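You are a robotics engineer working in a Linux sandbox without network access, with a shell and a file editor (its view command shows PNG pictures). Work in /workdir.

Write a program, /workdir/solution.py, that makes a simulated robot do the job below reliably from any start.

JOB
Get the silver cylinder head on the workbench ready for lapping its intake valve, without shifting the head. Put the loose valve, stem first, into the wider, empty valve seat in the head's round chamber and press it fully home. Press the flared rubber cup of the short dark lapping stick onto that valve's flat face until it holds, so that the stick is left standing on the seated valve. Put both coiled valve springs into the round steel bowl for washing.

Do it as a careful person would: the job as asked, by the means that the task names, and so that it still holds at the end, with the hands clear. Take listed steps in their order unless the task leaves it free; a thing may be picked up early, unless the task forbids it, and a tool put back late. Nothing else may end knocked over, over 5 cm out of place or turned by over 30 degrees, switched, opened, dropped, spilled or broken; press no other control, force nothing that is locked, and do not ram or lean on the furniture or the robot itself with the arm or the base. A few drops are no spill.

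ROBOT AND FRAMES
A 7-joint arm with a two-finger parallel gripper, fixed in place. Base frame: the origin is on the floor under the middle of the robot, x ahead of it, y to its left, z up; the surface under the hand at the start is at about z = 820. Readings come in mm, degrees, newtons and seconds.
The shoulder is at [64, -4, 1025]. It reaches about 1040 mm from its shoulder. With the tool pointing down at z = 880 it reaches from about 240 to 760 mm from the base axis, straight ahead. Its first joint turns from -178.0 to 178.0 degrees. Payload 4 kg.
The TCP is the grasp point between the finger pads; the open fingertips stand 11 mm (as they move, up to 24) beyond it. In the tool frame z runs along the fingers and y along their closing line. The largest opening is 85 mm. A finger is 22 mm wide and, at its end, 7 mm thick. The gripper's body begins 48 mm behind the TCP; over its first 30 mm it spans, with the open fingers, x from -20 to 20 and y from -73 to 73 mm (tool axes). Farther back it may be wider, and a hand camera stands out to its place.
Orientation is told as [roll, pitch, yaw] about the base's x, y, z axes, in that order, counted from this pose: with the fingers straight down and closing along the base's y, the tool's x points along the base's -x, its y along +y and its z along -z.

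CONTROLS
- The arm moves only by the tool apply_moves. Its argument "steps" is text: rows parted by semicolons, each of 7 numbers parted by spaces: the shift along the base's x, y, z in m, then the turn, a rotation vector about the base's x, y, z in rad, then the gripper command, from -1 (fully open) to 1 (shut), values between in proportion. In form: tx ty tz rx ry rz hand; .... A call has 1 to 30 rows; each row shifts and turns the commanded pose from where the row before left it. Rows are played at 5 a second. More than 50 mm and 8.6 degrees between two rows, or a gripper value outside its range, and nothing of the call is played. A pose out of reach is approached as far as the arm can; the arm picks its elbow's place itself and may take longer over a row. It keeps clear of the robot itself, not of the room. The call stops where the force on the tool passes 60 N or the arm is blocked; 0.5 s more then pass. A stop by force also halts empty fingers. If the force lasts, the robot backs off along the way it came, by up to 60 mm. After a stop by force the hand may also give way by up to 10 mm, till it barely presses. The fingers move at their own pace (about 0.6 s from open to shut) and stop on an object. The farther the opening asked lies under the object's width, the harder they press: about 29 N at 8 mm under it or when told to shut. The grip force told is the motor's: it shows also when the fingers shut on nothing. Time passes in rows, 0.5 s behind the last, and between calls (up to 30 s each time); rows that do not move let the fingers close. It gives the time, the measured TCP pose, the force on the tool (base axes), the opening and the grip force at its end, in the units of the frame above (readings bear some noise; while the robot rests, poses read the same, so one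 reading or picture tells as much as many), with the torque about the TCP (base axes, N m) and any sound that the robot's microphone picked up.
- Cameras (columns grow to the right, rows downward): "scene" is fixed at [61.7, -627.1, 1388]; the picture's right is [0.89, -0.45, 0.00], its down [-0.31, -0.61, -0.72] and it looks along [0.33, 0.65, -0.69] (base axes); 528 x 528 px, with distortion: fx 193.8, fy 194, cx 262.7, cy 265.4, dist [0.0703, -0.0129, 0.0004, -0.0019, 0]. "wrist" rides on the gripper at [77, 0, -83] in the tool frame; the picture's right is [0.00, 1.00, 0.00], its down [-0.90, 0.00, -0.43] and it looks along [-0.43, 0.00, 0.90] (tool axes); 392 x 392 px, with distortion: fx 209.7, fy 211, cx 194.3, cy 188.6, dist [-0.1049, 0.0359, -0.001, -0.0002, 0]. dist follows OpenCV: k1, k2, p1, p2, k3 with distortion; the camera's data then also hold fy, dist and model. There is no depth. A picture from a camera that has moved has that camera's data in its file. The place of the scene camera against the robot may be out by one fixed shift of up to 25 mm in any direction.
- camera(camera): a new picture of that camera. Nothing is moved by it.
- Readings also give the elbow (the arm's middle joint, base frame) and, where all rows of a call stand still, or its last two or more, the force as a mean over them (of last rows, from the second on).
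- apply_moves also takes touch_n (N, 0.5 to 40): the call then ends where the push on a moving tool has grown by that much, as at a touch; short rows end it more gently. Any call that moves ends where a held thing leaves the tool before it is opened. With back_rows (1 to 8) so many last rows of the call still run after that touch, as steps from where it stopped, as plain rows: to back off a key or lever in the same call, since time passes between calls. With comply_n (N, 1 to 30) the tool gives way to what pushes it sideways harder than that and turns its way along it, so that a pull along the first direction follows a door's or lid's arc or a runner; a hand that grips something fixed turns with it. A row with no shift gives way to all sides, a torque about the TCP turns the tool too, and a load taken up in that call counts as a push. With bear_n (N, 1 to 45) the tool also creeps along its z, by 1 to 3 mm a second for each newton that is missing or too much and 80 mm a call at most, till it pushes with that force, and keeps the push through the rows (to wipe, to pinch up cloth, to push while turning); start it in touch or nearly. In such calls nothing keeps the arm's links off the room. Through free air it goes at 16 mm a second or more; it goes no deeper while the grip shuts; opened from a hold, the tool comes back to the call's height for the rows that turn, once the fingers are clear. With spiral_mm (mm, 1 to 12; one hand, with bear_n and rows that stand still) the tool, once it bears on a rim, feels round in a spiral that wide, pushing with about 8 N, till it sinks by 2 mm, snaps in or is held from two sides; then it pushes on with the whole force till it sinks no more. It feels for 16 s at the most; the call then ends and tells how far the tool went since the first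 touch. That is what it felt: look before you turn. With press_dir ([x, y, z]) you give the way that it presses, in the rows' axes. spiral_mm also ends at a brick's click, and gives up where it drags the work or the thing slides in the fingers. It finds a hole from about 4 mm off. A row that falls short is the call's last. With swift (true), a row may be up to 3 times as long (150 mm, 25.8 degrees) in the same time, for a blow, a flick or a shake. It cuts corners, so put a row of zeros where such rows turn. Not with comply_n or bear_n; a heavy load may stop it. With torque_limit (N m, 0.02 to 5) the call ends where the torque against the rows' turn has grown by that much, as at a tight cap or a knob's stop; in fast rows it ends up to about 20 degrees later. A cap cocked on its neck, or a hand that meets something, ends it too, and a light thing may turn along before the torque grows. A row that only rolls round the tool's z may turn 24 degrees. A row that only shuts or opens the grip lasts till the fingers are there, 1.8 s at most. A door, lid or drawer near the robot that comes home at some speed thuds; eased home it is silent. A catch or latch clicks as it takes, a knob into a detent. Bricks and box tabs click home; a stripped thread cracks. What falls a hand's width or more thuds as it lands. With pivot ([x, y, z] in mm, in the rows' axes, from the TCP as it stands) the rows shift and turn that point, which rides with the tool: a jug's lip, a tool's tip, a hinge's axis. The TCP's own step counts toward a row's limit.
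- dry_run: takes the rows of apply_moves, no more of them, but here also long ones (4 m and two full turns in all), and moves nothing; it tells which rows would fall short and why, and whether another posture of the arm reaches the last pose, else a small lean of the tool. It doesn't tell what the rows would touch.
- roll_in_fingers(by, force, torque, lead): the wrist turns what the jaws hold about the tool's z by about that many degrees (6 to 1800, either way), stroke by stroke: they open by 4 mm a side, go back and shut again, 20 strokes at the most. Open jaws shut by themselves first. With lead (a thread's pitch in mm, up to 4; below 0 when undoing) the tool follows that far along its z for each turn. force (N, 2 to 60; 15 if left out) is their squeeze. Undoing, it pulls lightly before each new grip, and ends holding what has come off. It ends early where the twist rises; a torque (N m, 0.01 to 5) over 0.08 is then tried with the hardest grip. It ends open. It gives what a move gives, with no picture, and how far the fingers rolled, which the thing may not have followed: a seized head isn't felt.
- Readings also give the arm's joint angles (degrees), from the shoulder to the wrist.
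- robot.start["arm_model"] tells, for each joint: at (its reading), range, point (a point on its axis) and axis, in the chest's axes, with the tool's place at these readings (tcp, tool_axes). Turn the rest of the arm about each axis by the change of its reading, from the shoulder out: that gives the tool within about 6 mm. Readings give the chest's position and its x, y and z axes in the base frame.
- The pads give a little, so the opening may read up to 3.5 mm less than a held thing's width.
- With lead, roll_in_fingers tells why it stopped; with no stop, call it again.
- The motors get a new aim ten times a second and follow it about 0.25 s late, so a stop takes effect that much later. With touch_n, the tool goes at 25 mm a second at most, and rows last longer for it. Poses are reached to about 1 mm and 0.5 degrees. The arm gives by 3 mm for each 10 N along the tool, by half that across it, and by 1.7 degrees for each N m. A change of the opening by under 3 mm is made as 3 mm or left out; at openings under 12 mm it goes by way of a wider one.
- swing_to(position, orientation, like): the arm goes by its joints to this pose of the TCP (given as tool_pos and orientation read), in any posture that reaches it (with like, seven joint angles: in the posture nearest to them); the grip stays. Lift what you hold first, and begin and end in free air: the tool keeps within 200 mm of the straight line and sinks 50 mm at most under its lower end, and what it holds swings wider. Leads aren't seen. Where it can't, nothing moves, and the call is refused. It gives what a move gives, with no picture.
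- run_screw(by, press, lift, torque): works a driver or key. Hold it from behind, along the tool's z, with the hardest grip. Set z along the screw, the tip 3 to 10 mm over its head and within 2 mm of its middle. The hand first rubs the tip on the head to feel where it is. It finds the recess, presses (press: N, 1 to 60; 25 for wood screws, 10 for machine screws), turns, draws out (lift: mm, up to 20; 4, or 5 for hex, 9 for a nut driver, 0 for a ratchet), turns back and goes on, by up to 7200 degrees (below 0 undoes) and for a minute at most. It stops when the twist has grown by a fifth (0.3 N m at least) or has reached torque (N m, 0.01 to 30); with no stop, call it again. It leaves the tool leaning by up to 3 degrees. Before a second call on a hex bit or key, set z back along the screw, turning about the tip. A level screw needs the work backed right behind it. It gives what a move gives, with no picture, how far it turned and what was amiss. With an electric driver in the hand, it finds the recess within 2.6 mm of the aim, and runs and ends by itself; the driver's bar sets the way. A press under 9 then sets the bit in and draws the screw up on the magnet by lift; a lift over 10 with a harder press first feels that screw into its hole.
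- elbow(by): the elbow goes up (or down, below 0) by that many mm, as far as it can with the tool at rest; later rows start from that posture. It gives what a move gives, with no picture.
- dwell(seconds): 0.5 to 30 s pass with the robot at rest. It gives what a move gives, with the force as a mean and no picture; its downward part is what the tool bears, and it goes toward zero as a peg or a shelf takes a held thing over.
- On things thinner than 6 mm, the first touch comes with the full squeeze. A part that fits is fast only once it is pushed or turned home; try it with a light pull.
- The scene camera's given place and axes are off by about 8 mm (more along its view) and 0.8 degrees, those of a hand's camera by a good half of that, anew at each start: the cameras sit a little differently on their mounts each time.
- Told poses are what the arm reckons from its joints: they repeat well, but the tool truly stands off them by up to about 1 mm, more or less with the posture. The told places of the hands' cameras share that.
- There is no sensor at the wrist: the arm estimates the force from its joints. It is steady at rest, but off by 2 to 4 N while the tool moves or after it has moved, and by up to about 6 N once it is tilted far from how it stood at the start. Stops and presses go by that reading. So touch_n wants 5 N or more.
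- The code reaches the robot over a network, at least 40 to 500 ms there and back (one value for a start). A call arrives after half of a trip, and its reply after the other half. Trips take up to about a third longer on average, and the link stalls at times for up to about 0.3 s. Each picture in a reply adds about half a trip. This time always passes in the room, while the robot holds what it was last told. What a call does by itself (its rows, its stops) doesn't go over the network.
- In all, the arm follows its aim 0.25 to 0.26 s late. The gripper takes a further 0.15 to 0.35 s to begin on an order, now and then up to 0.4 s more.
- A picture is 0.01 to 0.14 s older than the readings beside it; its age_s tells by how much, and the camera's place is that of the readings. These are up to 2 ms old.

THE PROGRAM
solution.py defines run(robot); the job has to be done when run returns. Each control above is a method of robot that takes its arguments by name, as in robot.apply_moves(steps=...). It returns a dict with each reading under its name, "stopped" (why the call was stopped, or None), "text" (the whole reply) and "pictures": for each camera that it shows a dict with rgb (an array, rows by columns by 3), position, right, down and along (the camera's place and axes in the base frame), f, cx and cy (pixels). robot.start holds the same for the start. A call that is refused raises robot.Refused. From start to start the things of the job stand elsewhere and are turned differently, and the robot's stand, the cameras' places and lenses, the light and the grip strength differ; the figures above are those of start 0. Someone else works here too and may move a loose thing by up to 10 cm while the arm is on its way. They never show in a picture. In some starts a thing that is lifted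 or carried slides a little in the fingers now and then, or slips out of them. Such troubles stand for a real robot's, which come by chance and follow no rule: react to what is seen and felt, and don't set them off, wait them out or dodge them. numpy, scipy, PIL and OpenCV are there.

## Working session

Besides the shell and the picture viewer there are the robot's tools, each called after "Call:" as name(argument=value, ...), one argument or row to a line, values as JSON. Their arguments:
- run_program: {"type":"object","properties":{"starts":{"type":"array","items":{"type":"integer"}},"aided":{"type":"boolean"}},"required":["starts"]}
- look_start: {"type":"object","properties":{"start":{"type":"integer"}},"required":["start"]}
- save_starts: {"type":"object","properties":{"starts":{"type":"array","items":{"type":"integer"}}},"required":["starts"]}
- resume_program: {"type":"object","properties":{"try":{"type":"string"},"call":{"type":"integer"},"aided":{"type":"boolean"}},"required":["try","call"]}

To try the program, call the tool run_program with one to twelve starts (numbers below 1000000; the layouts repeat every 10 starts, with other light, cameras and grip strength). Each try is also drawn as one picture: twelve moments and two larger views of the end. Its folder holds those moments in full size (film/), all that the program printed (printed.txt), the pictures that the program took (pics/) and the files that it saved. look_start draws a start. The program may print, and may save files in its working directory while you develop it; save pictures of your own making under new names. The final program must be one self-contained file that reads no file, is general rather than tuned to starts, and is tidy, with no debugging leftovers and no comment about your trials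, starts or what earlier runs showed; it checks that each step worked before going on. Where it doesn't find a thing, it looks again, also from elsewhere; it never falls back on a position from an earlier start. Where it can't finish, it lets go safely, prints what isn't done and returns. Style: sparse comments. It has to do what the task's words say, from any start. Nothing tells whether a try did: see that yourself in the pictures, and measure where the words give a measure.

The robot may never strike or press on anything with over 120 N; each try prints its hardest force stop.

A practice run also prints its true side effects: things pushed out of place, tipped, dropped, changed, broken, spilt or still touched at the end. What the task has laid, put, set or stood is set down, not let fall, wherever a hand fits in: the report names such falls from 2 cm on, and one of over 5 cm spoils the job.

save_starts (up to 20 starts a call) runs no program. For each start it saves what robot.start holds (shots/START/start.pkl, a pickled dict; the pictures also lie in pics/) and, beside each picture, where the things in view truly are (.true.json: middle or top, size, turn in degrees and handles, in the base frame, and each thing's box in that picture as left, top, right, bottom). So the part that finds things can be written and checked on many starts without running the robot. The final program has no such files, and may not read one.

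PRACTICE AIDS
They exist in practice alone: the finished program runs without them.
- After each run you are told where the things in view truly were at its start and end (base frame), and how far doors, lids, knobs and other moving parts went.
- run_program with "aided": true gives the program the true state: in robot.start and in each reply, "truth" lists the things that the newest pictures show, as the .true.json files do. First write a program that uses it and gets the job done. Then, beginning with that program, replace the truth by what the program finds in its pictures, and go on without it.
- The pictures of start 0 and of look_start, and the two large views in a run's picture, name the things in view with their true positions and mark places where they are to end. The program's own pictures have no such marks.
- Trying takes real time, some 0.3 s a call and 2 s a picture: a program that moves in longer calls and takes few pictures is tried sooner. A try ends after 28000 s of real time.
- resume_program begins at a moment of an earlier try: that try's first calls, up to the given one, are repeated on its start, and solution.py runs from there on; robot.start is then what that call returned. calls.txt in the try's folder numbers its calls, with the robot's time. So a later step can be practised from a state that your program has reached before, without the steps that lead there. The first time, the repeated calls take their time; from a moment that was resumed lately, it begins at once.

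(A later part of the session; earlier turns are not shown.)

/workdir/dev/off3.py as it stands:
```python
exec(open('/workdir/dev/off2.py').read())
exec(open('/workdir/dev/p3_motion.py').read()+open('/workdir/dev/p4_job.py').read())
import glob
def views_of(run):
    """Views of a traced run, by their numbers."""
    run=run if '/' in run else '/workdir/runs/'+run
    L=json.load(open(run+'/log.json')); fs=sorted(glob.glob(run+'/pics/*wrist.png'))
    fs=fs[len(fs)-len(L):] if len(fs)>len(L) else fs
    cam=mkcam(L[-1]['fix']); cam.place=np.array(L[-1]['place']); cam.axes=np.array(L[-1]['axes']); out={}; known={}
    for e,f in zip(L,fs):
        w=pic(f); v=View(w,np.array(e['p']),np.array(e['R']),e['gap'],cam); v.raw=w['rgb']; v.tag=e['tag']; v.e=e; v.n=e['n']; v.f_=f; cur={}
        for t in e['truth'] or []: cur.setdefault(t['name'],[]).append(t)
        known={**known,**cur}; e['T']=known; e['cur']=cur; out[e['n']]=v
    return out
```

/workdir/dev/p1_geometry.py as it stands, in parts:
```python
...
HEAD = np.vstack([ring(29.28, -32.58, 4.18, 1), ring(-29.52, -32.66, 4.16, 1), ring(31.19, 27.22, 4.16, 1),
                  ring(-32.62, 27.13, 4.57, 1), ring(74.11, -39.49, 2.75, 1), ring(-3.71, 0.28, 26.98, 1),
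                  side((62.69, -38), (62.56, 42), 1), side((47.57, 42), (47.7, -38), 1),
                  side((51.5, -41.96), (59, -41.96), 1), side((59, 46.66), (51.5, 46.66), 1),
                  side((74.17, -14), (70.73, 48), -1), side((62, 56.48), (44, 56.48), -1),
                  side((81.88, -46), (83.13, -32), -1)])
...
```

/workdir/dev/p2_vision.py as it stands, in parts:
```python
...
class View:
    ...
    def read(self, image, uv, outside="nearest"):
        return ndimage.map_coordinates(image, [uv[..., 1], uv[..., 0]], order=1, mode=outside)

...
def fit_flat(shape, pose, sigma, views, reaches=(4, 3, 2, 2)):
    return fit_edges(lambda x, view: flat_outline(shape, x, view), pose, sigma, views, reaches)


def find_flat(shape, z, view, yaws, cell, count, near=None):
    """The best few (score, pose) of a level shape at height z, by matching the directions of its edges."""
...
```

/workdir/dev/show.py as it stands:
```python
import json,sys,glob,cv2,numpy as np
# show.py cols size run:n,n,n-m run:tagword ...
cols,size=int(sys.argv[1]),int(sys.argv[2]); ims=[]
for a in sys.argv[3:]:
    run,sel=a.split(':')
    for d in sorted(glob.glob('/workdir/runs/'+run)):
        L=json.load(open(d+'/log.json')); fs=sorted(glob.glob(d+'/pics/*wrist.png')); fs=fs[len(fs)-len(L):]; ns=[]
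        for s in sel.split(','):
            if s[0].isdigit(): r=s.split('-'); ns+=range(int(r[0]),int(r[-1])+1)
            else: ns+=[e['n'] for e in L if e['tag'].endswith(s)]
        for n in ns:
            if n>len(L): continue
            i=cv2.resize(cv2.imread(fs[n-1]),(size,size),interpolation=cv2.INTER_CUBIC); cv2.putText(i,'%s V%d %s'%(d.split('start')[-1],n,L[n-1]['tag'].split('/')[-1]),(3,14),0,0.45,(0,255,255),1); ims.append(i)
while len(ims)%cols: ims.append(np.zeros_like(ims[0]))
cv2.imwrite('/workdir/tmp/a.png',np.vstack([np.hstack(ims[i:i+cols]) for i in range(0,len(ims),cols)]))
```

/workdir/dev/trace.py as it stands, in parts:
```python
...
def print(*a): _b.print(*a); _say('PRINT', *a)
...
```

View /workdir/tmp/a.png

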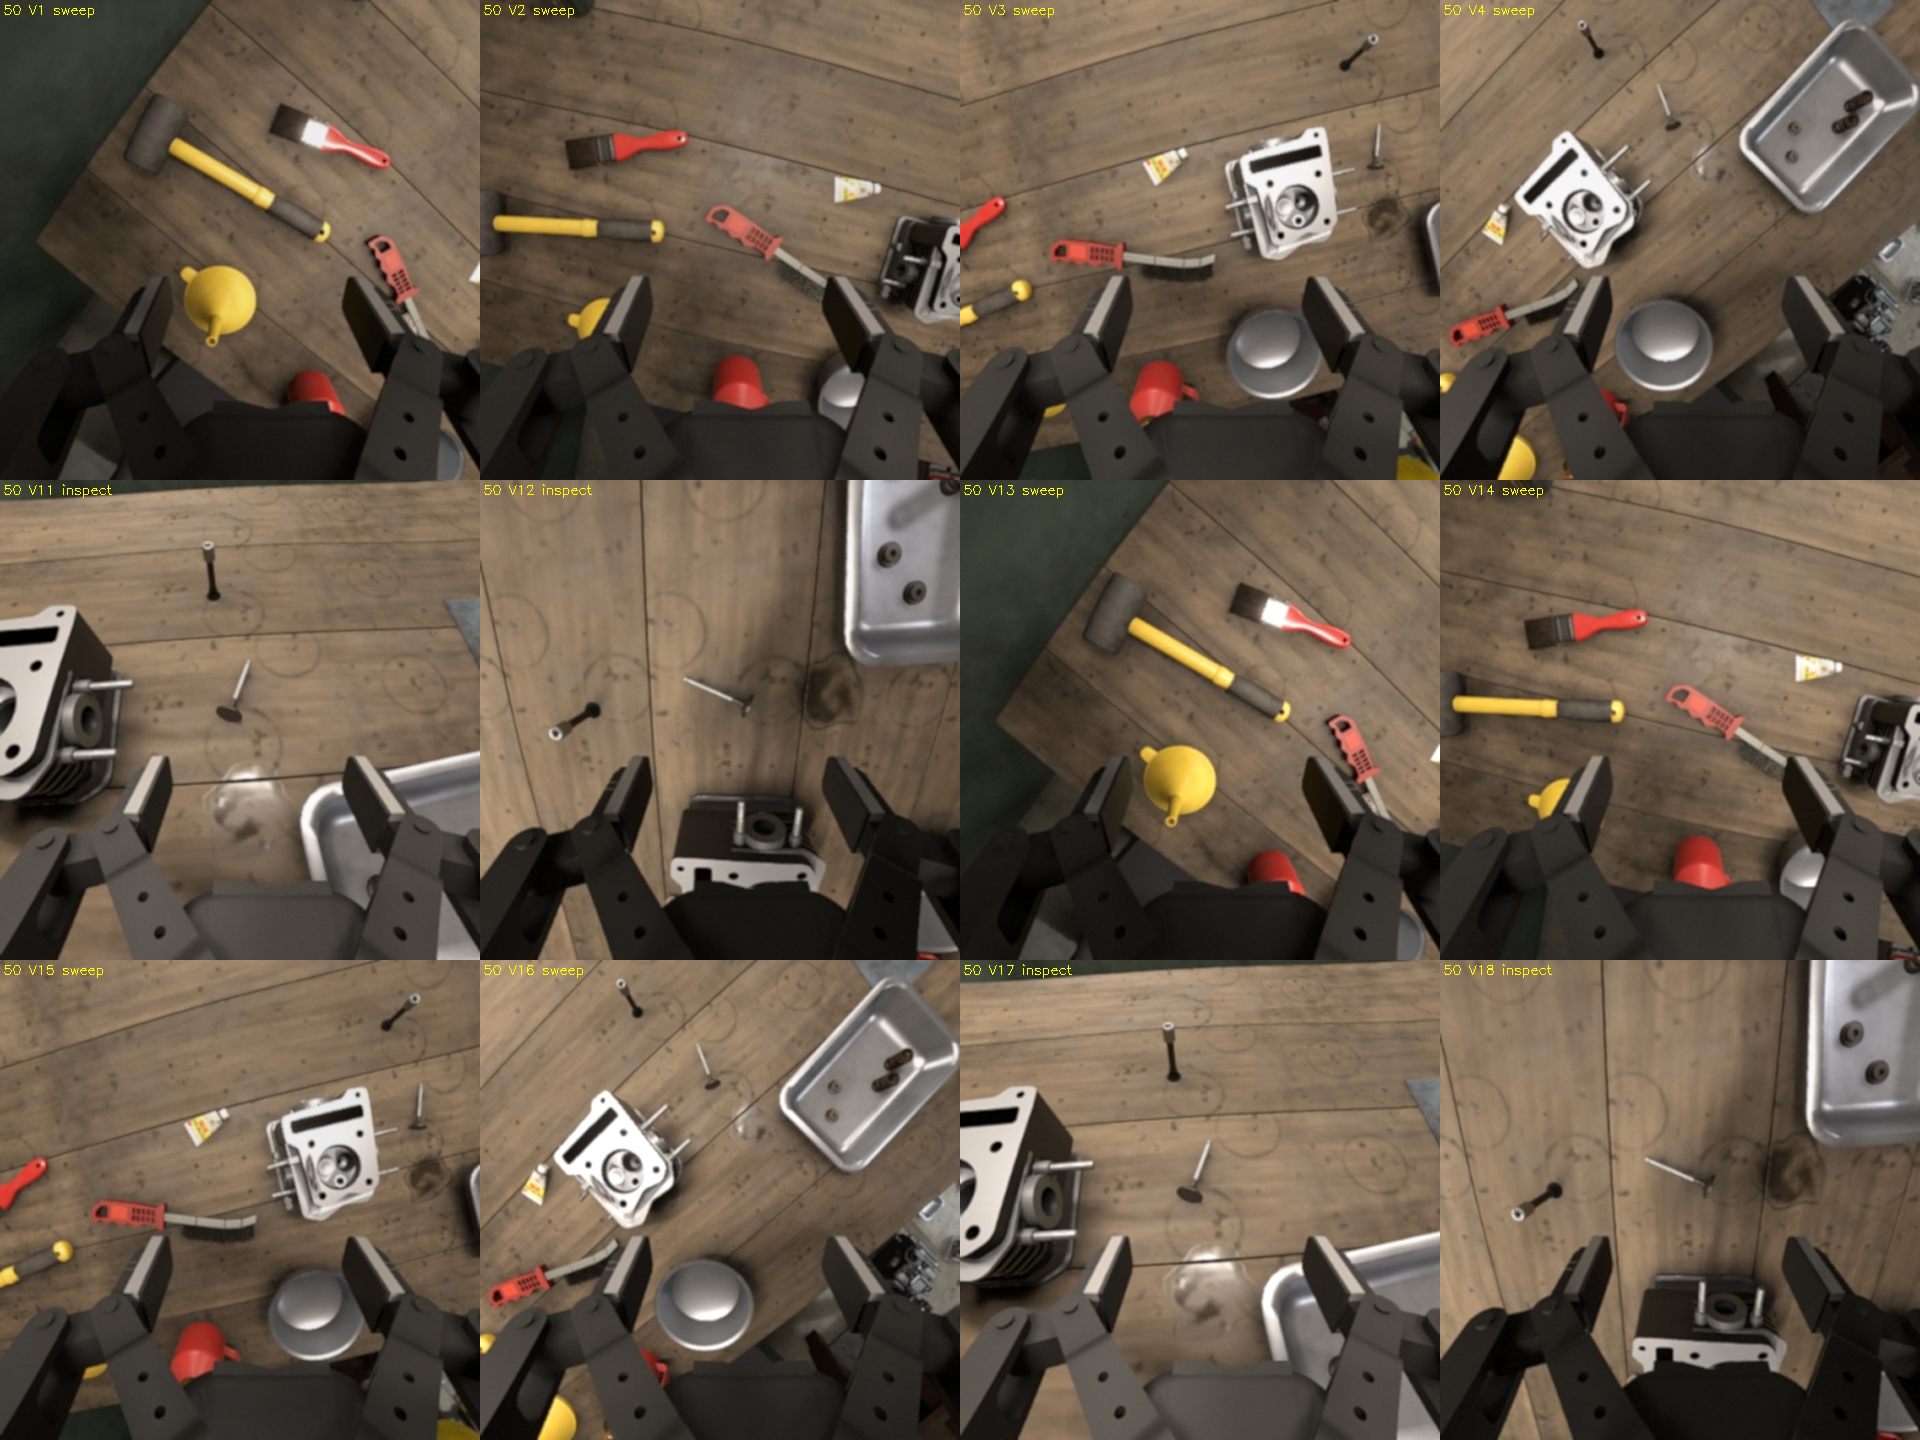

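```bash
cd /workdir; grep -h calibrate runs/022_*/trace.txt | cut -c1-200; grep -H "PRINT\|!!" runs/022_*/trace.txt | cut -c10-250; python3 dev/show.py 3 600 022_start50:5-10
```

```text
  53.7   = calibrate [V5, V6, V7, V8, V9] -> True [ 516.74 -236.3   908.64   -0.91] [ 0.94  3.57 -3.82  0.04 -0.89  0.88]
  47.4   = calibrate [V5, V6, V7, V8, V9] -> True [533.35 277.9  909.78  44.73] [ 4.1  -2.47  6.39 -0.59  0.71  0.45]
  55.8   = calibrate [V5, V6, V7, V8, V9] -> True [532.41 278.55 910.83  44.97] [ 1.75  1.58 -1.95  0.29  0.14 -0.04]
  55.1   = calibrate [V5, V6, V7, V8, V9] -> True [568.54 313.28 909.82  44.85] [-2.61 -1.84 -1.15  0.   -0.46  0.28]
  50.8   = calibrate [V5, V6, V7, V8, V9] -> True [ 524.27 -179.84  910.27   -0.04] [ 1.44  1.04  5.97 -0.43  0.19  0.06]
  50.6   = calibrate [V5, V6, V7, V8, V9] -> True [ 523.01 -180.3   909.91   -0.12] [ 3.39 -3.66  1.03 -0.72  0.08 -0.01]
  47.7   = calibrate [V5, V6, V7, V8, V9] -> True [ 523.73 -180.32  910.36   -0.15] [ 3.01  1.39 -8.98  0.25  0.24 -0.4 ]
  47.8   = calibrate [V5, V6, V7, V8, V9] -> True [ 523.65 -229.7   909.64   -0.08] [-0.68  5.5  -7.5  -0.32 -0.45  0.23]
  55.9   = calibrate [V5, V6, V7, V8, V9] -> True [ 523.57 -180.08  910.01   -0.09] [ 1.26  0.32 -1.31 -0.27  0.16  0.17]
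  45.6   = calibrate [V4, V5, V6, V7, V8] -> True [533.45 278.   909.43  44.87] [ 4.63 -0.46  1.7  -0.23  0.15 -0.05]
  53.8   = calibrate [V5, V6, V7, V8, V9] -> True [ 523.6  -230.12  909.22   -0.1 ] [ 3.25 -0.74  2.17 -0.02 -0.14  0.  ]
  50.0   = calibrate [V5, V6, V7, V8, V9] -> True [568.55 313.56 909.98  44.86] [-3.45  1.53 -1.09  0.18 -0.15  0.19]
start50/trace.txt: 248.0 PRINT seat_valve: the valve is not to be found
start50/trace.txt: 414.1 PRINT seat_valve: the valve is not to be found
start50/trace.txt: 576.5 PRINT seat_valve: the valve is not to be found
start50/trace.txt: 760.3 PRINT GAVE UP (picture limit)
start50/trace.txt: 760.3 PRINT cpu 146 pics 131
start51/trace.txt: 218.3   !! [540.10, 266.70, 969.50] [1.50, 1.50, 0.80] 12.00 [heard: snap, stopped in row 10: the force on the tool changed by as much as was asked; the commanded pose now lies on the r]
start51/trace.txt: 355.8 PRINT All done.
start51/trace.txt: 355.8 PRINT cpu 69 pics 41
start52/trace.txt: 242.3   !! [539.00, 267.50, 969.60] [-2.20, 0.20, 1.50] 12.00 [heard: snap, stopped in row 11: the force on the tool changed by as much as was asked; the commanded pose now lies on the r]
start52/trace.txt: 400.7 PRINT All done.
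start52/trace.txt: 400.7 PRINT cpu 69 pics 41
start53/trace.txt: 247.0   !! [573.20, 300.70, 968.30] [1.80, 1.20, 1.00] 12.00 [heard: snap, stopped in row 11: the force on the tool changed by as much as was asked; the commanded pose now lies on the r]
start53/trace.txt: 426.0 PRINT All done.
start53/trace.txt: 426.0 PRINT cpu 76 pics 44
start54/trace.txt: 245.2   !! [519.60, -192.20, 969.10] [2.10, 0.70, 1.90] 12.10 [heard: snap, stopped in row 10: the force on the tool changed by as much as was asked; the commanded pose now lies on the r]
start54/trace.txt: 403.8 PRINT All done.
start54/trace.txt: 403.8 PRINT cpu 70 pics 41
start55/trace.txt:  96.5   !! [528.20, -330.00, 928.60] [0.20, 0.70, -0.40] 0.00 [stopped in row 4: the held thing left the tool; the commanded pose is now the measured one]
start55/trace.txt:  96.5 PRINT seat_valve: the valve slipped out of the fingers
start55/trace.txt: 126.5    !! [498.50, -326.50, 892.60] [0.10, 0.30, -0.80] 0.00 [mean force: [-0.07, 0.58, -0.94], stopped in row 7: the held thing left the tool; the commanded pose is now the measured one]
start55/trace.txt: 126.5 PRINT seat_valve: the valve slipped out of the fingers
start55/trace.txt: 411.5   !! [520.70, -193.10, 969.40] [-1.30, 0.80, 1.40] 12.50 [heard: snap, stopped in row 10: the force on the tool changed by as much as was asked; the commanded pose now lies on the r]
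start55/trace.txt: 562.5 PRINT All done.
start55/trace.txt: 562.5 PRINT cpu 93 pics 62
start56/trace.txt: 236.0   !! [520.80, -193.30, 969.50] [-0.90, -1.30, 1.00] 12.30 [heard: snap, stopped in row 11: the force on the tool changed by as much as was asked; the commanded pose now lies on the r]
start56/trace.txt: 380.6 PRINT All done.
start56/trace.txt: 380.6 PRINT cpu 71 pics 41
start57/trace.txt: 229.6   !! [519.90, -241.80, 969.70] [-0.10, -1.00, -0.40] 12.20 [heard: snap, stopped in row 11: the force on the tool changed by as much as was asked; the commanded pose now lies on the r]
start57/trace.txt: 383.4 PRINT All done.
start57/trace.txt: 383.4 PRINT cpu 78 pics 43
start58/trace.txt: 270.2   !! [520.80, -193.00, 969.50] [0.20, 0.40, 2.40] 12.40 [heard: snap, stopped in row 10: the force on the tool changed by as much as was asked; the commanded pose now lies on the r]
start58/trace.txt: 470.8 PRINT All done.
start58/trace.txt: 470.8 PRINT cpu 75 pics 44
start59/trace.txt:  93.7    !! [654.20, 173.80, 893.10] [1.10, 0.20, 0.60] 0.00 [stopped in row 6: the held thing left the tool; the commanded pose is now the measured one]
start59/trace.txt:  93.7 PRINT seat_valve: the valve slipped out of the fingers
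start59/trace.txt: 269.1   !! [541.00, 266.70, 972.50] [1.30, -0.50, 1.80] 12.00 [heard: snap, stopped in row 9: the force on the tool changed by as much as was asked; the commanded pose now lies on the ro]
start59/trace.txt: 420.6 PRINT All done.
start59/trace.txt: 420.6 PRINT cpu 68 pics 44
start60/trace.txt: 259.3   !! [520.00, -241.60, 968.10] [0.00, 0.60, 0.50] 12.40 [heard: snap, stopped in row 10: the force on the tool changed by as much as was asked; the commanded pose now lies on the r]
start60/trace.txt: 559.2 PRINT All done.
start60/trace.txt: 559.2 PRINT cpu 112 pics 57
start63/trace.txt: 225.4   !! [763.40, 333.50, 985.20] [-1.40, -1.00, 0.00] 0.00 [stopped in row 4: the held thing left the tool; the commanded pose is now the measured one]
start63/trace.txt: 225.4 PRINT stand_stick: the stick slipped out of the fingers
start63/trace.txt: 267.7   !! [573.20, 301.40, 968.90] [-0.70, -2.10, 3.10] 12.00 [heard: snap, stopped in row 10: the force on the tool changed by as much as was asked; the commanded pose now lies on the r]
start63/trace.txt: 409.3 PRINT All done.
start63/trace.txt: 409.3 PRINT cpu 79 pics 44
```

View /workdir/tmp/a.png

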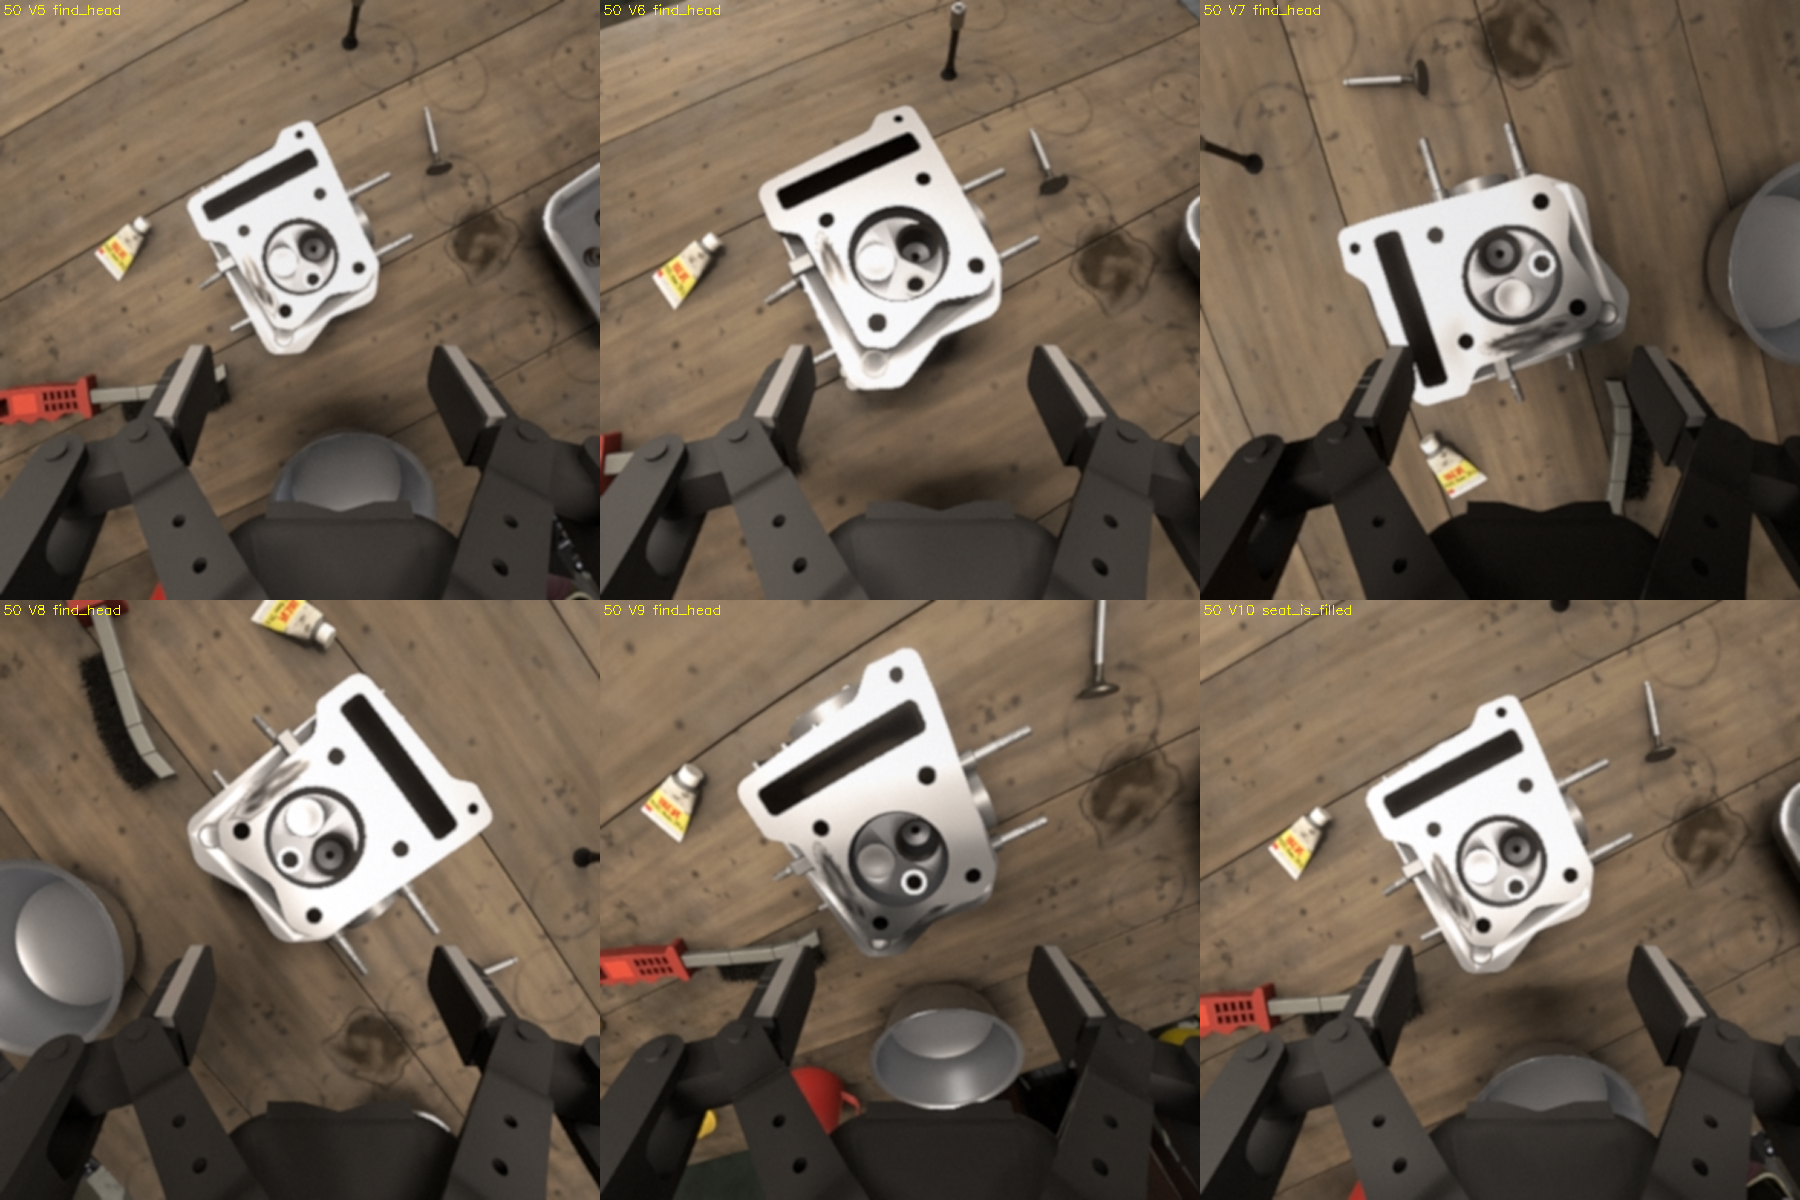

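```bash
cd /workdir; cat > tmp/v1.py <<'E'
exec(open('/workdir/dev/off3.py').read())
Vs=views_of('022_start50'); head=np.array(Vs[10].e['head'])
for n in range(5,10):
    v=Vs[n]; print(n, fit_flat(HEAD,head,(1e-3,)*4,[v],(2,))[1], end=' ')
    fix=v.camera.fix.copy(); v.camera.fix=np.zeros(6)
    print([ (round(s,2),p,fit_flat(HEAD,p,(10,10,15,5),[v])) for s,p in find_flat(HEAD,head[2],v,head[3]+np.array([-2,0,2]),1.0,1,head)])
    v.camera.fix=fix
E
python3 tmp/v1.py; cut -c1-230 runs/022_start60/trace.txt | sed -n '/wash_springs/,$p' | head -70
```

```text
5 0.874014876204363 [(0.82, array([ 517.74, -239.3 ,  908.64,   -0.91]), (array([ 519.08, -239.76,  904.29,    0.02]), np.float64(0.9452319479679184)))]
6 0.8270818536136421 [(0.81, array([ 517.74, -239.3 ,  908.64,   -0.91]), (array([ 520.49, -240.08,  903.99,   -0.11]), np.float64(0.8734454547479801)))]
7 0.2766688122613454 [(0.76, array([ 513.74, -227.3 ,  908.64,    1.09]), (array([ 514.24, -226.91,  904.15,   -0.03]), np.float64(0.914797640504362)))]
8 0.03277946619714648 [(0.85, array([ 530.74, -236.3 ,  908.64,    1.09]), (array([ 531.43, -236.34,  905.05,    0.23]), np.float64(0.9609677784921558)))]
9 0.8624124303054339 [(0.79, array([ 517.74, -239.3 ,  908.64,    1.09]), (array([ 517.29, -238.22,  904.21,    0.25]), np.float64(0.8643722144791388)))]
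 275.4 wash_springs
 275.4  look_into_bowl
 282.9    = bowl_in V27 [ 309.55 -172.99  878.22    0.  ] -> [ 309.22 -170.82  878.22   -0.  ]
 282.9    = candidates spring [V26, V27] [ 309.22 -170.82  878.22   -0.  ] -> [<spring/L0 [ 245.3 -166.1  829.5   84.9] 0.42 err[-132.7  418.9  -10.5]>, <spring/L0 [ 260.1 -212.4  829.5  129.9] 0.40 err[-117.9  372.6  -10.5]>, <sp
 282.9   = look_into_bowl -> []
 282.9  fetch spring
 282.9    = candidates spring [V1, V2, V3, V4, V5, V6] -> [<spring/L0 [445.2 -91.2 829.5 -90.9] 0.68 err[ 67.2 493.8 -10.5]>, <spring/S [ 389.7 -619.6  839.2    0. ] 0.63 err[-0.3  0.4 -0.8]>, <spring/S [ 377.7 -584.6  839.2    0.
 282.9   inspect spring [445.16 -91.16 829.52]
 305.0     = candidates spring [V28, V29] [445.16 -91.16 839.22] -> [<spring/L0 [ 598.5 -101.   829.5  136.2] 0.40 err[220.5 484.  -10.5]>, <spring/L0 [478.4   6.7 829.5  69.4] 0.40 err[100.4 591.7 -10.5]>, <spring/L0 [444.4 -92. 
 305.0    = inspect -> [<spring/L0 [ 598.5 -101.   829.5  136.2] 0.40 err[220.5 484.  -10.5]>]
 305.0   inspect spring [ 598.52 -101.02  829.52]
 314.4     = candidates spring [V30, V31] [ 598.52 -101.02  839.22] -> [<spring/L0 [522.1  46.9 829.5  69.6] 0.43 err[144.1 631.9 -10.5]>, <spring/L0 [510.2  -2.2 829.5  70.8] 0.42 err[132.2 582.8 -10.5]>, <spring/L0 [467.7 -19.9 
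 314.4    = inspect -> [<spring/L0 [522.1  46.9 829.5  69.6] 0.43 err[144.1 631.9 -10.5]>, <spring/L0 [510.2  -2.2 829.5  70.8] 0.42 err[132.2 582.8 -10.5]>]
 314.4   grasp <spring/L0 [522.1  46.9 829.5  69.6] 0.43 err[144.1 631.9 -10.5]>
 323.1    fit [V32] <spring/L0 [522.3  47.  829.5  69.4] 0.29 err[144.3 632.  -10.5]>
 325.1     = grip 40.50 -> None 40.40 [521.6  46.4 894.9] R(70,-0.0)
 329.2     = feel [522.27  47.   847.91] R(69,-0.0) 8 5 -> True [523.4  46.8 859.2] [-0.20, 1.70, 1.00]
 330.9    = grasp -> False
 330.9   inspect spring [522.14  46.9  829.52]
 344.7     = candidates spring [V33, V34] [522.14  46.9  839.22] -> [<spring/L0 [464.6 -19.8 829.5  63.3] 0.37 err[ 86.6 565.2 -10.5]>, <spring/L0 [604.9 193.2 829.5 118.4] 0.36 err[226.9 778.2 -10.5]>, <spring/S [461.2 216.1 837.
 344.7    = inspect -> []
 344.7    = candidates spring [V1, V2, V3, V4, V5, V6] -> [<spring/L0 [445.2 -91.2 829.5 -90.9] 0.68 err[ 67.2 493.8 -10.5]>, <spring/S [ 389.7 -619.6  839.2    0. ] 0.63 err[-0.3  0.4 -0.8]>, <spring/S [ 377.7 -584.6  839.2    0.
 344.7   inspect spring [445.16 -91.16 829.52]
 370.5     = candidates spring [V35, V36] [445.16 -91.16 839.22] -> [<spring/L0 [463.1 -20.5 829.5  67.2] 0.41 err[ 85.1 564.5 -10.5]>, <spring/L0 [602.7 -99.6 829.5 150.2] 0.37 err[224.7 485.4 -10.5]>, <spring/L0 [444.  -91.7 829
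 370.5    = inspect -> [<spring/L0 [463.1 -20.5 829.5  67.2] 0.41 err[ 85.1 564.5 -10.5]>]
 370.5   inspect spring [463.1  -20.5  829.52]
 383.6     = candidates spring [V37, V38] [463.1  -20.5  839.22] -> [<spring/L0 [527.8 117.7 829.5  14.3] 0.42 err[149.8 702.7 -10.5]>, <spring/L0 [479.4   9.4 829.5  68.7] 0.37 err[101.4 594.4 -10.5]>, <spring/L0 [446.4 -90.8 829
 383.6    = inspect -> [<spring/L0 [527.8 117.7 829.5  14.3] 0.42 err[149.8 702.7 -10.5]>]
 383.6   grasp <spring/L0 [527.8 117.7 829.5  14.3] 0.42 err[149.8 702.7 -10.5]>
 390.9    fit [V39] <spring/L0 [527.9 116.4 829.5  13.2] 0.21 err[149.9 701.4 -10.5]>
 393.0     = grip 40.50 -> None 40.00 [527.2 118.  895. ] R(-166,-0.1)
 397.0     = feel [527.87 116.43 847.91] R(-167,-0.0) 8 5 -> True [528.3 116.7 859.1] [0.00, 1.00, -0.40]
 398.8    = grasp -> False
 398.8   inspect spring [527.77 117.66 829.52]
 408.1     = candidates spring [V40, V41] [527.77 117.66 839.22] -> [<spring/L0 [605.  196.4 829.5 119.2] 0.34 err[227.  781.4 -10.5]>, <spring/S [534.9 113.2 837.2   0. ] 0.34 err[156.9 698.2  -2.8]>, <spring/L0 [480.4 226.5 829.
 408.1    = inspect -> []
 408.1    = candidates spring [V1, V2, V3, V4, V5, V6] -> [<spring/L0 [445.2 -91.2 829.5 -90.9] 0.68 err[ 67.2 493.8 -10.5]>, <spring/S [ 389.7 -619.6  839.2    0. ] 0.63 err[-0.3  0.4 -0.8]>, <spring/S [ 377.7 -584.6  839.2    0.
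 408.1   inspect spring [445.16 -91.16 829.52]
 431.3     = candidates spring [V42, V43] [445.16 -91.16 839.22] -> [<spring/L0 [517.8  51.5 829.5  69. ] 0.39 err[139.8 636.5 -10.5]>, <spring/L0 [ 273.9 -114.2  829.5   11.4] 0.32 err[-104.1  470.8  -10.5]>, <spring/L0 [ 347.2 -
 431.3    = inspect -> []
 431.3   inspect spring [ 389.75 -619.57  839.22]
 444.1     = find_tray [V44, V45] [ 389.75 -619.57  839.22] -> None [ 401.   -559.48  863.22   95.44]
 444.1     = candidates spring [V44, V45] [ 389.75 -619.57  839.22] -> [<spring/S [ 377.8 -585.   839.2    0. ] 0.90 err[-0.2 -0.  -0.8]>, <spring/S [ 390.  -620.2  839.2    0. ] 0.87 err[ 0.  -0.2 -0.8]>, <spring/L0 [ 405.3 -661.
 444.1    = inspect -> [<spring/S [ 377.8 -585.   839.2    0. ] 0.90 err[-0.2 -0.  -0.8]>, <spring/S [ 390.  -620.2  839.2    0. ] 0.87 err[ 0.  -0.2 -0.8]>]
 444.1   grasp <spring/S [ 377.8 -585.   839.2    0. ] 0.90 err[-0.2 -0.  -0.8]>
 451.9    fit [V46] <spring/S [ 377.9 -584.9  839.2    0. ] 0.84 err[-0.1  0.1 -0.8]>
 454.4     = grip 33.50 -> None 33.60 [ 378.3 -582.6  908.7] R(88,-12.2)
 458.4     = feel [ 377.94 -582.42  861.89] R(88,-12.0) 8 5 -> False [ 377.6 -582.7  862.2] [0.10, 2.20, -0.10]
 461.7     = grip 0 -> None 21.60 [ 378.  -582.3  859.2] R(88,-12.2)
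 463.9    = grasp -> True
 463.9  lower_into_bowl
 463.9   look_into_bowl
 473.9     = bowl_in V48 [ 309.22 -170.82  878.22   -0.  ] -> [ 310.3  -170.41  878.22   -0.  ]
 473.9     = candidates spring [V47, V48] [ 310.3  -170.41  878.22   -0.  ] -> [<spring/L0 [ 165.9 -255.5  829.5   97.4] 0.43 err[ -30.1  -76.5 -141.5]>, <spring/L0 [ 153.8 -185.5  829.5    7.2] 0.41 err[ -42.2   -6.5 -141.5]>, <s
 473.9    = look_into_bowl -> []
 481.5    = rough_bowls [V49] 0.15 [ 310.3  -170.41  878.22   -0.  ] -> [[ 308.3  -172.41  878.22    0.  ], [ 190.3  -326.41  878.22    0.  ]]
 481.5   set_down [ 326.33 -179.46  861.2 ] R(146,-12.2) 32
 485.8     = feel [ 326.33 -179.46  869.2 ] R(146,-12.2) 7 5 -> False [ 326.1 -180.1  869. ] [-0.90, 0.70, -0.30]
 488.3     = feel [ 326.33 -179.46  858.2 ] R(146,-12.2) 5 1.20 -> True [ 325.8 -179.5  861.2] [0.20, 0.80, 0.60]
 490.3     = grip 32 -> None 32.40 [ 325.8 -179.5  861.2] R(146,-12.3)
 492.3  fetch spring
 492.3   inspect spring [ 377.8  -585.02  839.22]
 502.6     = find_tray [V50, V51] [ 377.8  -585.02  839.22] -> None [ 399.85 -558.39  863.22   95.86]
 502.6     = candidates spring [V50, V51] [ 377.8  -585.02  839.22] -> [<spring/S [ 390.3 -619.5  839.2    0. ] 0.91 err[ 0.3  0.5 -0.8]>, <spring/L0 [ 369.8 -669.5  831.5  179.7] 0.35 err[-20.2 -49.5  -8.5]>, <spring/L0 [ 309.7 -
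 502.6    = inspect -> [<spring/S [ 390.3 -619.5  839.2    0. ] 0.91 err[ 0.3  0.5 -0.8]>]
 502.6   grasp <spring/S [ 390.3 -619.5  839.2    0. ] 0.91 err[ 0.3  0.5 -0.8]>
 511.0    fit [V52] <spring/S [ 390.1 -619.7  839.2    0. ] 0.80 err[ 0.1  0.3 -0.8]>
 513.1     = grip 40.50 -> None 40.80 [ 389.2 -617.9  909.4] R(118,-11.7)
 517.1     = feel [ 388.98 -617.5   861.89] R(118,-12.0) 8 5 -> False [ 389.1 -617.   861.3] [-1.60, 0.70, 0.00]
 523.3     = grip 0 -> None 20.40 [ 389.1 -617.1  858.6] R(118,-12.0)
```

```bash
cd /workdir; cut -c1-200 runs/022_start55/trace.txt | sed -n '8,110p'
```

```text
  50.6 seat_valve
  59.1    = refit_head [V10] -> [ 522.71 -180.1   909.84   -0.11]
  59.1   = seat_is_filled -> False
  59.1  fetch valve
  59.1    = candidates valve [V1, V2, V3, V4, V5, V6] -> [<valve/L-8 [ 570.2 -352.4  827.3  -21.3] 0.70 err[-0.8  0.6  0.3]>, <valve/L-8 [ 339.2 -442.7  829.3  -86.9] 0.31 err[-231.8  -89.7    2.3]>, 
  59.1   inspect valve [ 570.17 -352.38  827.34]
  77.3     = candidates valve [V11, V12] [ 570.17 -352.38  839.91] -> [<valve/L-8 [ 570.4 -352.   827.3  -20.6] 0.53 err[-0.6  1.   0.3]>, <valve/L-8 [ 460.9 -514.9  829.3  100.7] 0.18 err[-110.1 -161
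  77.3    = inspect -> [<valve/L-8 [ 570.4 -352.   827.3  -20.6] 0.53 err[-0.6  1.   0.3]>]
  77.3   grasp <valve/L-8 [ 570.4 -352.   827.3  -20.6] 0.53 err[-0.6  1.   0.3]>
  83.3    fit [V13] <valve/L-8 [ 570.5 -352.4  827.3  -20.6] 0.53 err[-0.5  0.6  0.3]>
  85.0     = grip 45.00 -> None 45.20 [ 535.2 -339.9  898.5] R(160,-17.1)
  88.6     = feel [ 535.1  -339.14  851.15] R(159,-17.0) 8 5 -> False [ 534.7 -338.5  850.8] [0.10, -0.20, 0.80]
  92.9     = grip 0 -> None 24.30 [ 535.4 -339.1  847.9] R(160,-17.4)
  94.9    = grasp -> True
  94.9  line_up [ -0.58 -13.13 -32.  ]
  96.5   !! [528.20, -330.00, 928.60] [0.20, 0.70, -0.40] 0.00 [stopped in row 4: the held thing left the tool; the commanded pose is now the measured one]
  96.5 PRINT seat_valve: the valve slipped out of the fingers
  96.5 seat_valve
 100.0    = refit_head [V14] -> [ 522.97 -180.35  909.85   -0.14]
 100.0   = seat_is_filled -> False
 100.0  fetch valve
 100.0   inspect valve [ 528.2 -330.   928.6]
 108.7     = candidates valve [V15, V16] [ 528.2  -330.    839.91] -> [<valve/L-8 [ 541.8 -340.   827.3  -17. ] 0.62 err[-0.2  1.  -0.7]>, <valve/L-8 [ 448.1 -490.5  829.3   99.9] 0.25 err[ -93.9 -149
 108.7    = inspect -> [<valve/L-8 [ 541.8 -340.   827.3  -17. ] 0.62 err[-0.2  1.  -0.7]>]
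 108.7   grasp <valve/L-8 [ 541.8 -340.   827.3  -17. ] 0.62 err[-0.2  1.  -0.7]>
 115.0    fit [V17] <valve/L-8 [ 542.2 -340.4  827.3  -16.9] 0.86 err[ 0.2  0.6 -0.7]>
 117.0     = grip 38.00 -> None 38.40 [ 498.2 -326.4  896.8] R(163,-40.0)
 120.6     = feel [ 498.37 -327.05  850.52] R(163,-40.0) 8 5 -> False [ 499.  -327.4  850. ] [-0.30, -0.40, 0.30]
 124.9     = grip 0 -> None 24.70 [ 498.6 -327.1  847.5] R(163,-40.0)
 126.5    !! [498.50, -326.50, 892.60] [0.10, 0.30, -0.80] 0.00 [mean force: [-0.07, 0.58, -0.94], stopped in row 7: the held thing left the tool; the commanded pose is now the measured one]
 126.5 PRINT seat_valve: the valve slipped out of the fingers
 126.5 seat_valve
 129.5    = refit_head [V18] -> [ 523.18 -180.38  909.96   -0.16]
 129.5   = seat_is_filled -> False
 129.5  fetch valve
 129.5   inspect valve [ 498.5 -326.5  892.6]
 138.3     = candidates valve [V19, V20] [ 498.5  -326.5   839.91] -> [<valve/L-8 [ 615.8 -398.6  827.3  114.1] 0.27 err[ 0.8 -0.6 -0.7]>, <valve/L-8 [ 478.7 -429.5  827.3  -85.9] 0.08 err[-136.3  -31
 138.3    = inspect -> []
 138.3    = candidates valve [V1, V2, V3, V4, V5, V6] -> [<valve/L-8 [ 570.2 -352.4  827.3  -21.3] 0.70 err[-44.8  45.6  -0.7]>, <valve/L-8 [ 339.2 -442.7  829.3  -86.9] 0.31 err[-275.8  -44.7    1.3]
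 138.3   inspect valve [ 570.17 -352.38  827.34]
 157.6     = candidates valve [V21, V22] [ 570.17 -352.38  839.91] -> [<valve/L-8 [ 615.1 -397.5  827.3  113.3] 0.37 err[ 0.1  0.5 -0.7]>, <valve/L-8 [ 429.2 -417.3  829.3 -175.5] 0.15 err[-185.8  -19
 157.6    = inspect -> []
 157.6   inspect valve [ 339.24 -442.7   829.34]
 168.8     = find_tray [V23, V24] [ 339.24 -442.7   839.91] -> None [ 399.15 -509.23  863.91   95.95]
 168.8     = candidates valve [V23, V24] [ 339.24 -442.7   839.91] -> [<valve/L-8 [ 463.4 -572.   829.3   88.2] 0.24 err[-151.6 -174.     1.3]>, <valve/L-8 [ 511.3 -416.4  827.3  -81.7] 0.12 err[-103.
 168.8    = inspect -> []
 186.4    = sweep 460 -18 [40, 13, -14, -41] -> [V25, V26, V27, V28]
 186.4    = candidates valve [V25, V26, V27, V28] -> [<valve/L-8 [ 613.9 -397.1  827.3  113.3] 0.47 err[-1.1  0.9 -0.7]>, <valve/L-8 [ 337.6 -443.4  829.3  -85.4] 0.19 err[-277.4  -45.4    1.3]>, <val
 186.4   inspect valve [ 613.87 -397.09  827.34]
 199.3     = candidates valve [V29, V30] [ 613.87 -397.09  839.91] -> [<valve/L-8 [ 614.8 -397.3  827.3  113.2] 0.42 err[-0.2  0.7 -0.7]>, <valve/L-8 [ 464.1 -456.9  829.3  105.2] 0.18 err[-150.9  -58
 199.3    = inspect -> [<valve/L-8 [ 614.8 -397.3  827.3  113.2] 0.42 err[-0.2  0.7 -0.7]>]
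 199.3   grasp <valve/L-8 [ 614.8 -397.3  827.3  113.2] 0.42 err[-0.2  0.7 -0.7]>
 199.3   unwind
 205.7   grasp <valve/L-8 [ 614.8 -397.3  827.3  113.2] 0.42 err[-0.2  0.7 -0.7]>
 209.5    fit [V31] <valve/L-8 [ 614.5 -397.3  827.3  112.7] 0.34 err[-0.5  0.7 -0.7]>
 211.1     = grip 45.00 -> None 45.20 [ 627.9 -427.9  896.3] R(113,0.2)
 214.7     = feel [ 627.23 -427.65  848.97] R(113,-0.0) 8 5 -> False [ 627.6 -427.8  849.5] [0.20, 0.50, -0.60]
 220.2     = grip 0 -> None 24.30 [ 627.4 -427.8  846.8] R(113,-0.0)
 222.2    = grasp -> True
 222.2   put_aside
 226.1    set_down [ 551.66 -379.37  846.8 ] R(56,-0.0) 40.00
 228.1      = feel [ 551.66 -379.37  854.8 ] R(56,-0.0) 7 5 -> False [ 551.6 -378.6  853.9] [-1.00, 0.10, -0.20]
 230.5      = feel [ 551.66 -379.37  843.8 ] R(56,-0.0) 5 1.20 -> False [ 552.  -379.8  846.8] [-1.10, 1.20, 2.40]
 232.3      = grip 40.00 -> None 39.90 [ 552.  -379.9  844.9] R(55,0.1)
 234.1   inspect valve [ 551.66 -379.37  846.8 ]
 244.4     = candidates valve [V32, V33] [ 551.66 -379.37  839.91] -> [<valve/L-8 [ 570.9 -353.5  827.3   56.3] 0.67 err[-0.1 -0.5  0.3]>, <valve/L-8 [ 430.9 -417.4  829.3 -175.7] 0.16 err[-140.1  -64
 244.4    = inspect -> [<valve/L-8 [ 570.9 -353.5  827.3   56.3] 0.67 err[-0.1 -0.5  0.3]>]
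 244.4   grasp <valve/L-8 [ 570.9 -353.5  827.3   56.3] 0.67 err[-0.1 -0.5  0.3]>
 252.0    fit [V34] <valve/L-8 [ 571.  -353.3  827.3   56.8] 0.61 err[-0.  -0.3  0.3]>
 253.6     = grip 45.00 -> None 45.20 [ 547.6 -388.5  898.5] R(-124,-26.9)
 257.2     = feel [ 548.39 -387.77  851.39] R(-123,-27.0) 8 5 -> False [ 548.8 -388.4  850.9] [0.00, 1.20, 0.50]
 260.3     = grip 0 -> None 24.30 [ 548.5 -387.8  849.6] R(-124,-26.9)
 262.3    = grasp -> True
 262.3  line_up [ -0.58 -13.13 -32.  ]
 274.5    = measure [V35, V36, V37] -> True [-2.45  0.26 22.31 51.1  -0.35] err [ 1.36  0.99 -0.12] tilt 5 3.60
 274.5    = refit_head [V35, V36, V37] -> [ 523.52 -179.8   910.03   -0.18]
 274.5   = line_up -> [[ 508.4  -205.06  958.12], R(39,51.1)]
 274.5  find_guide [ 508.4  -205.06  958.12] R(39,51.1)
 297.0    = sink 32 -> True [ 508.7 -205.2  962.4] [-0.20, 0.40, -0.50]
 303.7    = sink 10 -> False [ 508.4 -205.5  957.2] [-1.00, 0.30, 3.10]
 311.6    = sink 10 -> False [ 508.3 -205.4  957.5] [-0.90, 0.60, 2.80]
 319.5    = sink 10 -> False [ 508.9 -204.9  957.3] [0.50, -0.40, 3.40]
 327.0    = sink 10 -> True [ 509.3 -204.1  951.4] [1.10, 1.20, 1.60]
 327.0   = find_guide -> True
 335.1   = sink 16.70 -> True [ 509.6 -203.8  934.6] [0.30, -0.50, 0.40]
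 336.9   = grip 34 -> None 34.60 [ 509.6 -203.8  934.6] R(39,51.2)
 344.4    = refit_head [V38] -> [ 522.86 -180.44  909.9    -0.08]
 344.4   = seat_is_filled -> True
 344.4  press_valve
 351.4    = feel [ 522.26 -191.57  931.2 ] R(180,-0.0) 7 4 -> False [ 522.3 -191.8  931.7] [-0.30, 0.20, 0.10]
 353.8    = feel [ 522.26 -191.57  921.2 ] R(180,-0.0) 7 1.20 -> True [ 522.1 -191.7  925. ] [-1.20, 0.40, 1.10]
 355.6    = press 22 -> None [ 522.1 -191.5  925. ] [-6.50, 1.90, 21.80]
 357.4   = press_valve -> True
 357.4  = seat_valve -> True
 357.4 stand_stick
 357.4  fetch stick
 357.4    = candidates stick [V1, V2, V3, V4, V5, V6] -> [<stick/S [ 698.7 -329.3  852.9    0. ] 0.78 err[-1.3  0.7 -0.1]>, <stick/L2 [481.3  -2.3 827.4 -96.2] 0.41 err[-218.7  327.7  -25.6]>, <stick/
 357.4   inspect stick [ 698.72 -329.35  852.91]
 376.8     = candidates stick [V39, V40] [ 698.72 -329.35  839.91] -> [<stick/S [ 699.4 -329.5  852.9    0. ] 0.68 err[-0.6  0.5 -0.1]>, <stick/L2 [ 641.2 -396.7  827.4  100.9] 0.18 err[-58.8 -66.7 -2
 376.8    = inspect -> [<stick/S [ 699.4 -329.5  852.9    0. ] 0.68 err[-0.6  0.5 -0.1]>]
 376.8   grasp <stick/S [ 699.4 -329.5  852.9    0. ] 0.68 err[-0.6  0.5 -0.1]>
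 382.6    fit [V41] <stick/S [ 699.3 -330.   852.9    0. ] 0.36 err[-0.7  0.  -0.1]>
 384.2     = grip 32.00 -> None 31.50 [ 698.1 -328.7  938.1] R(153,-12.0)
```

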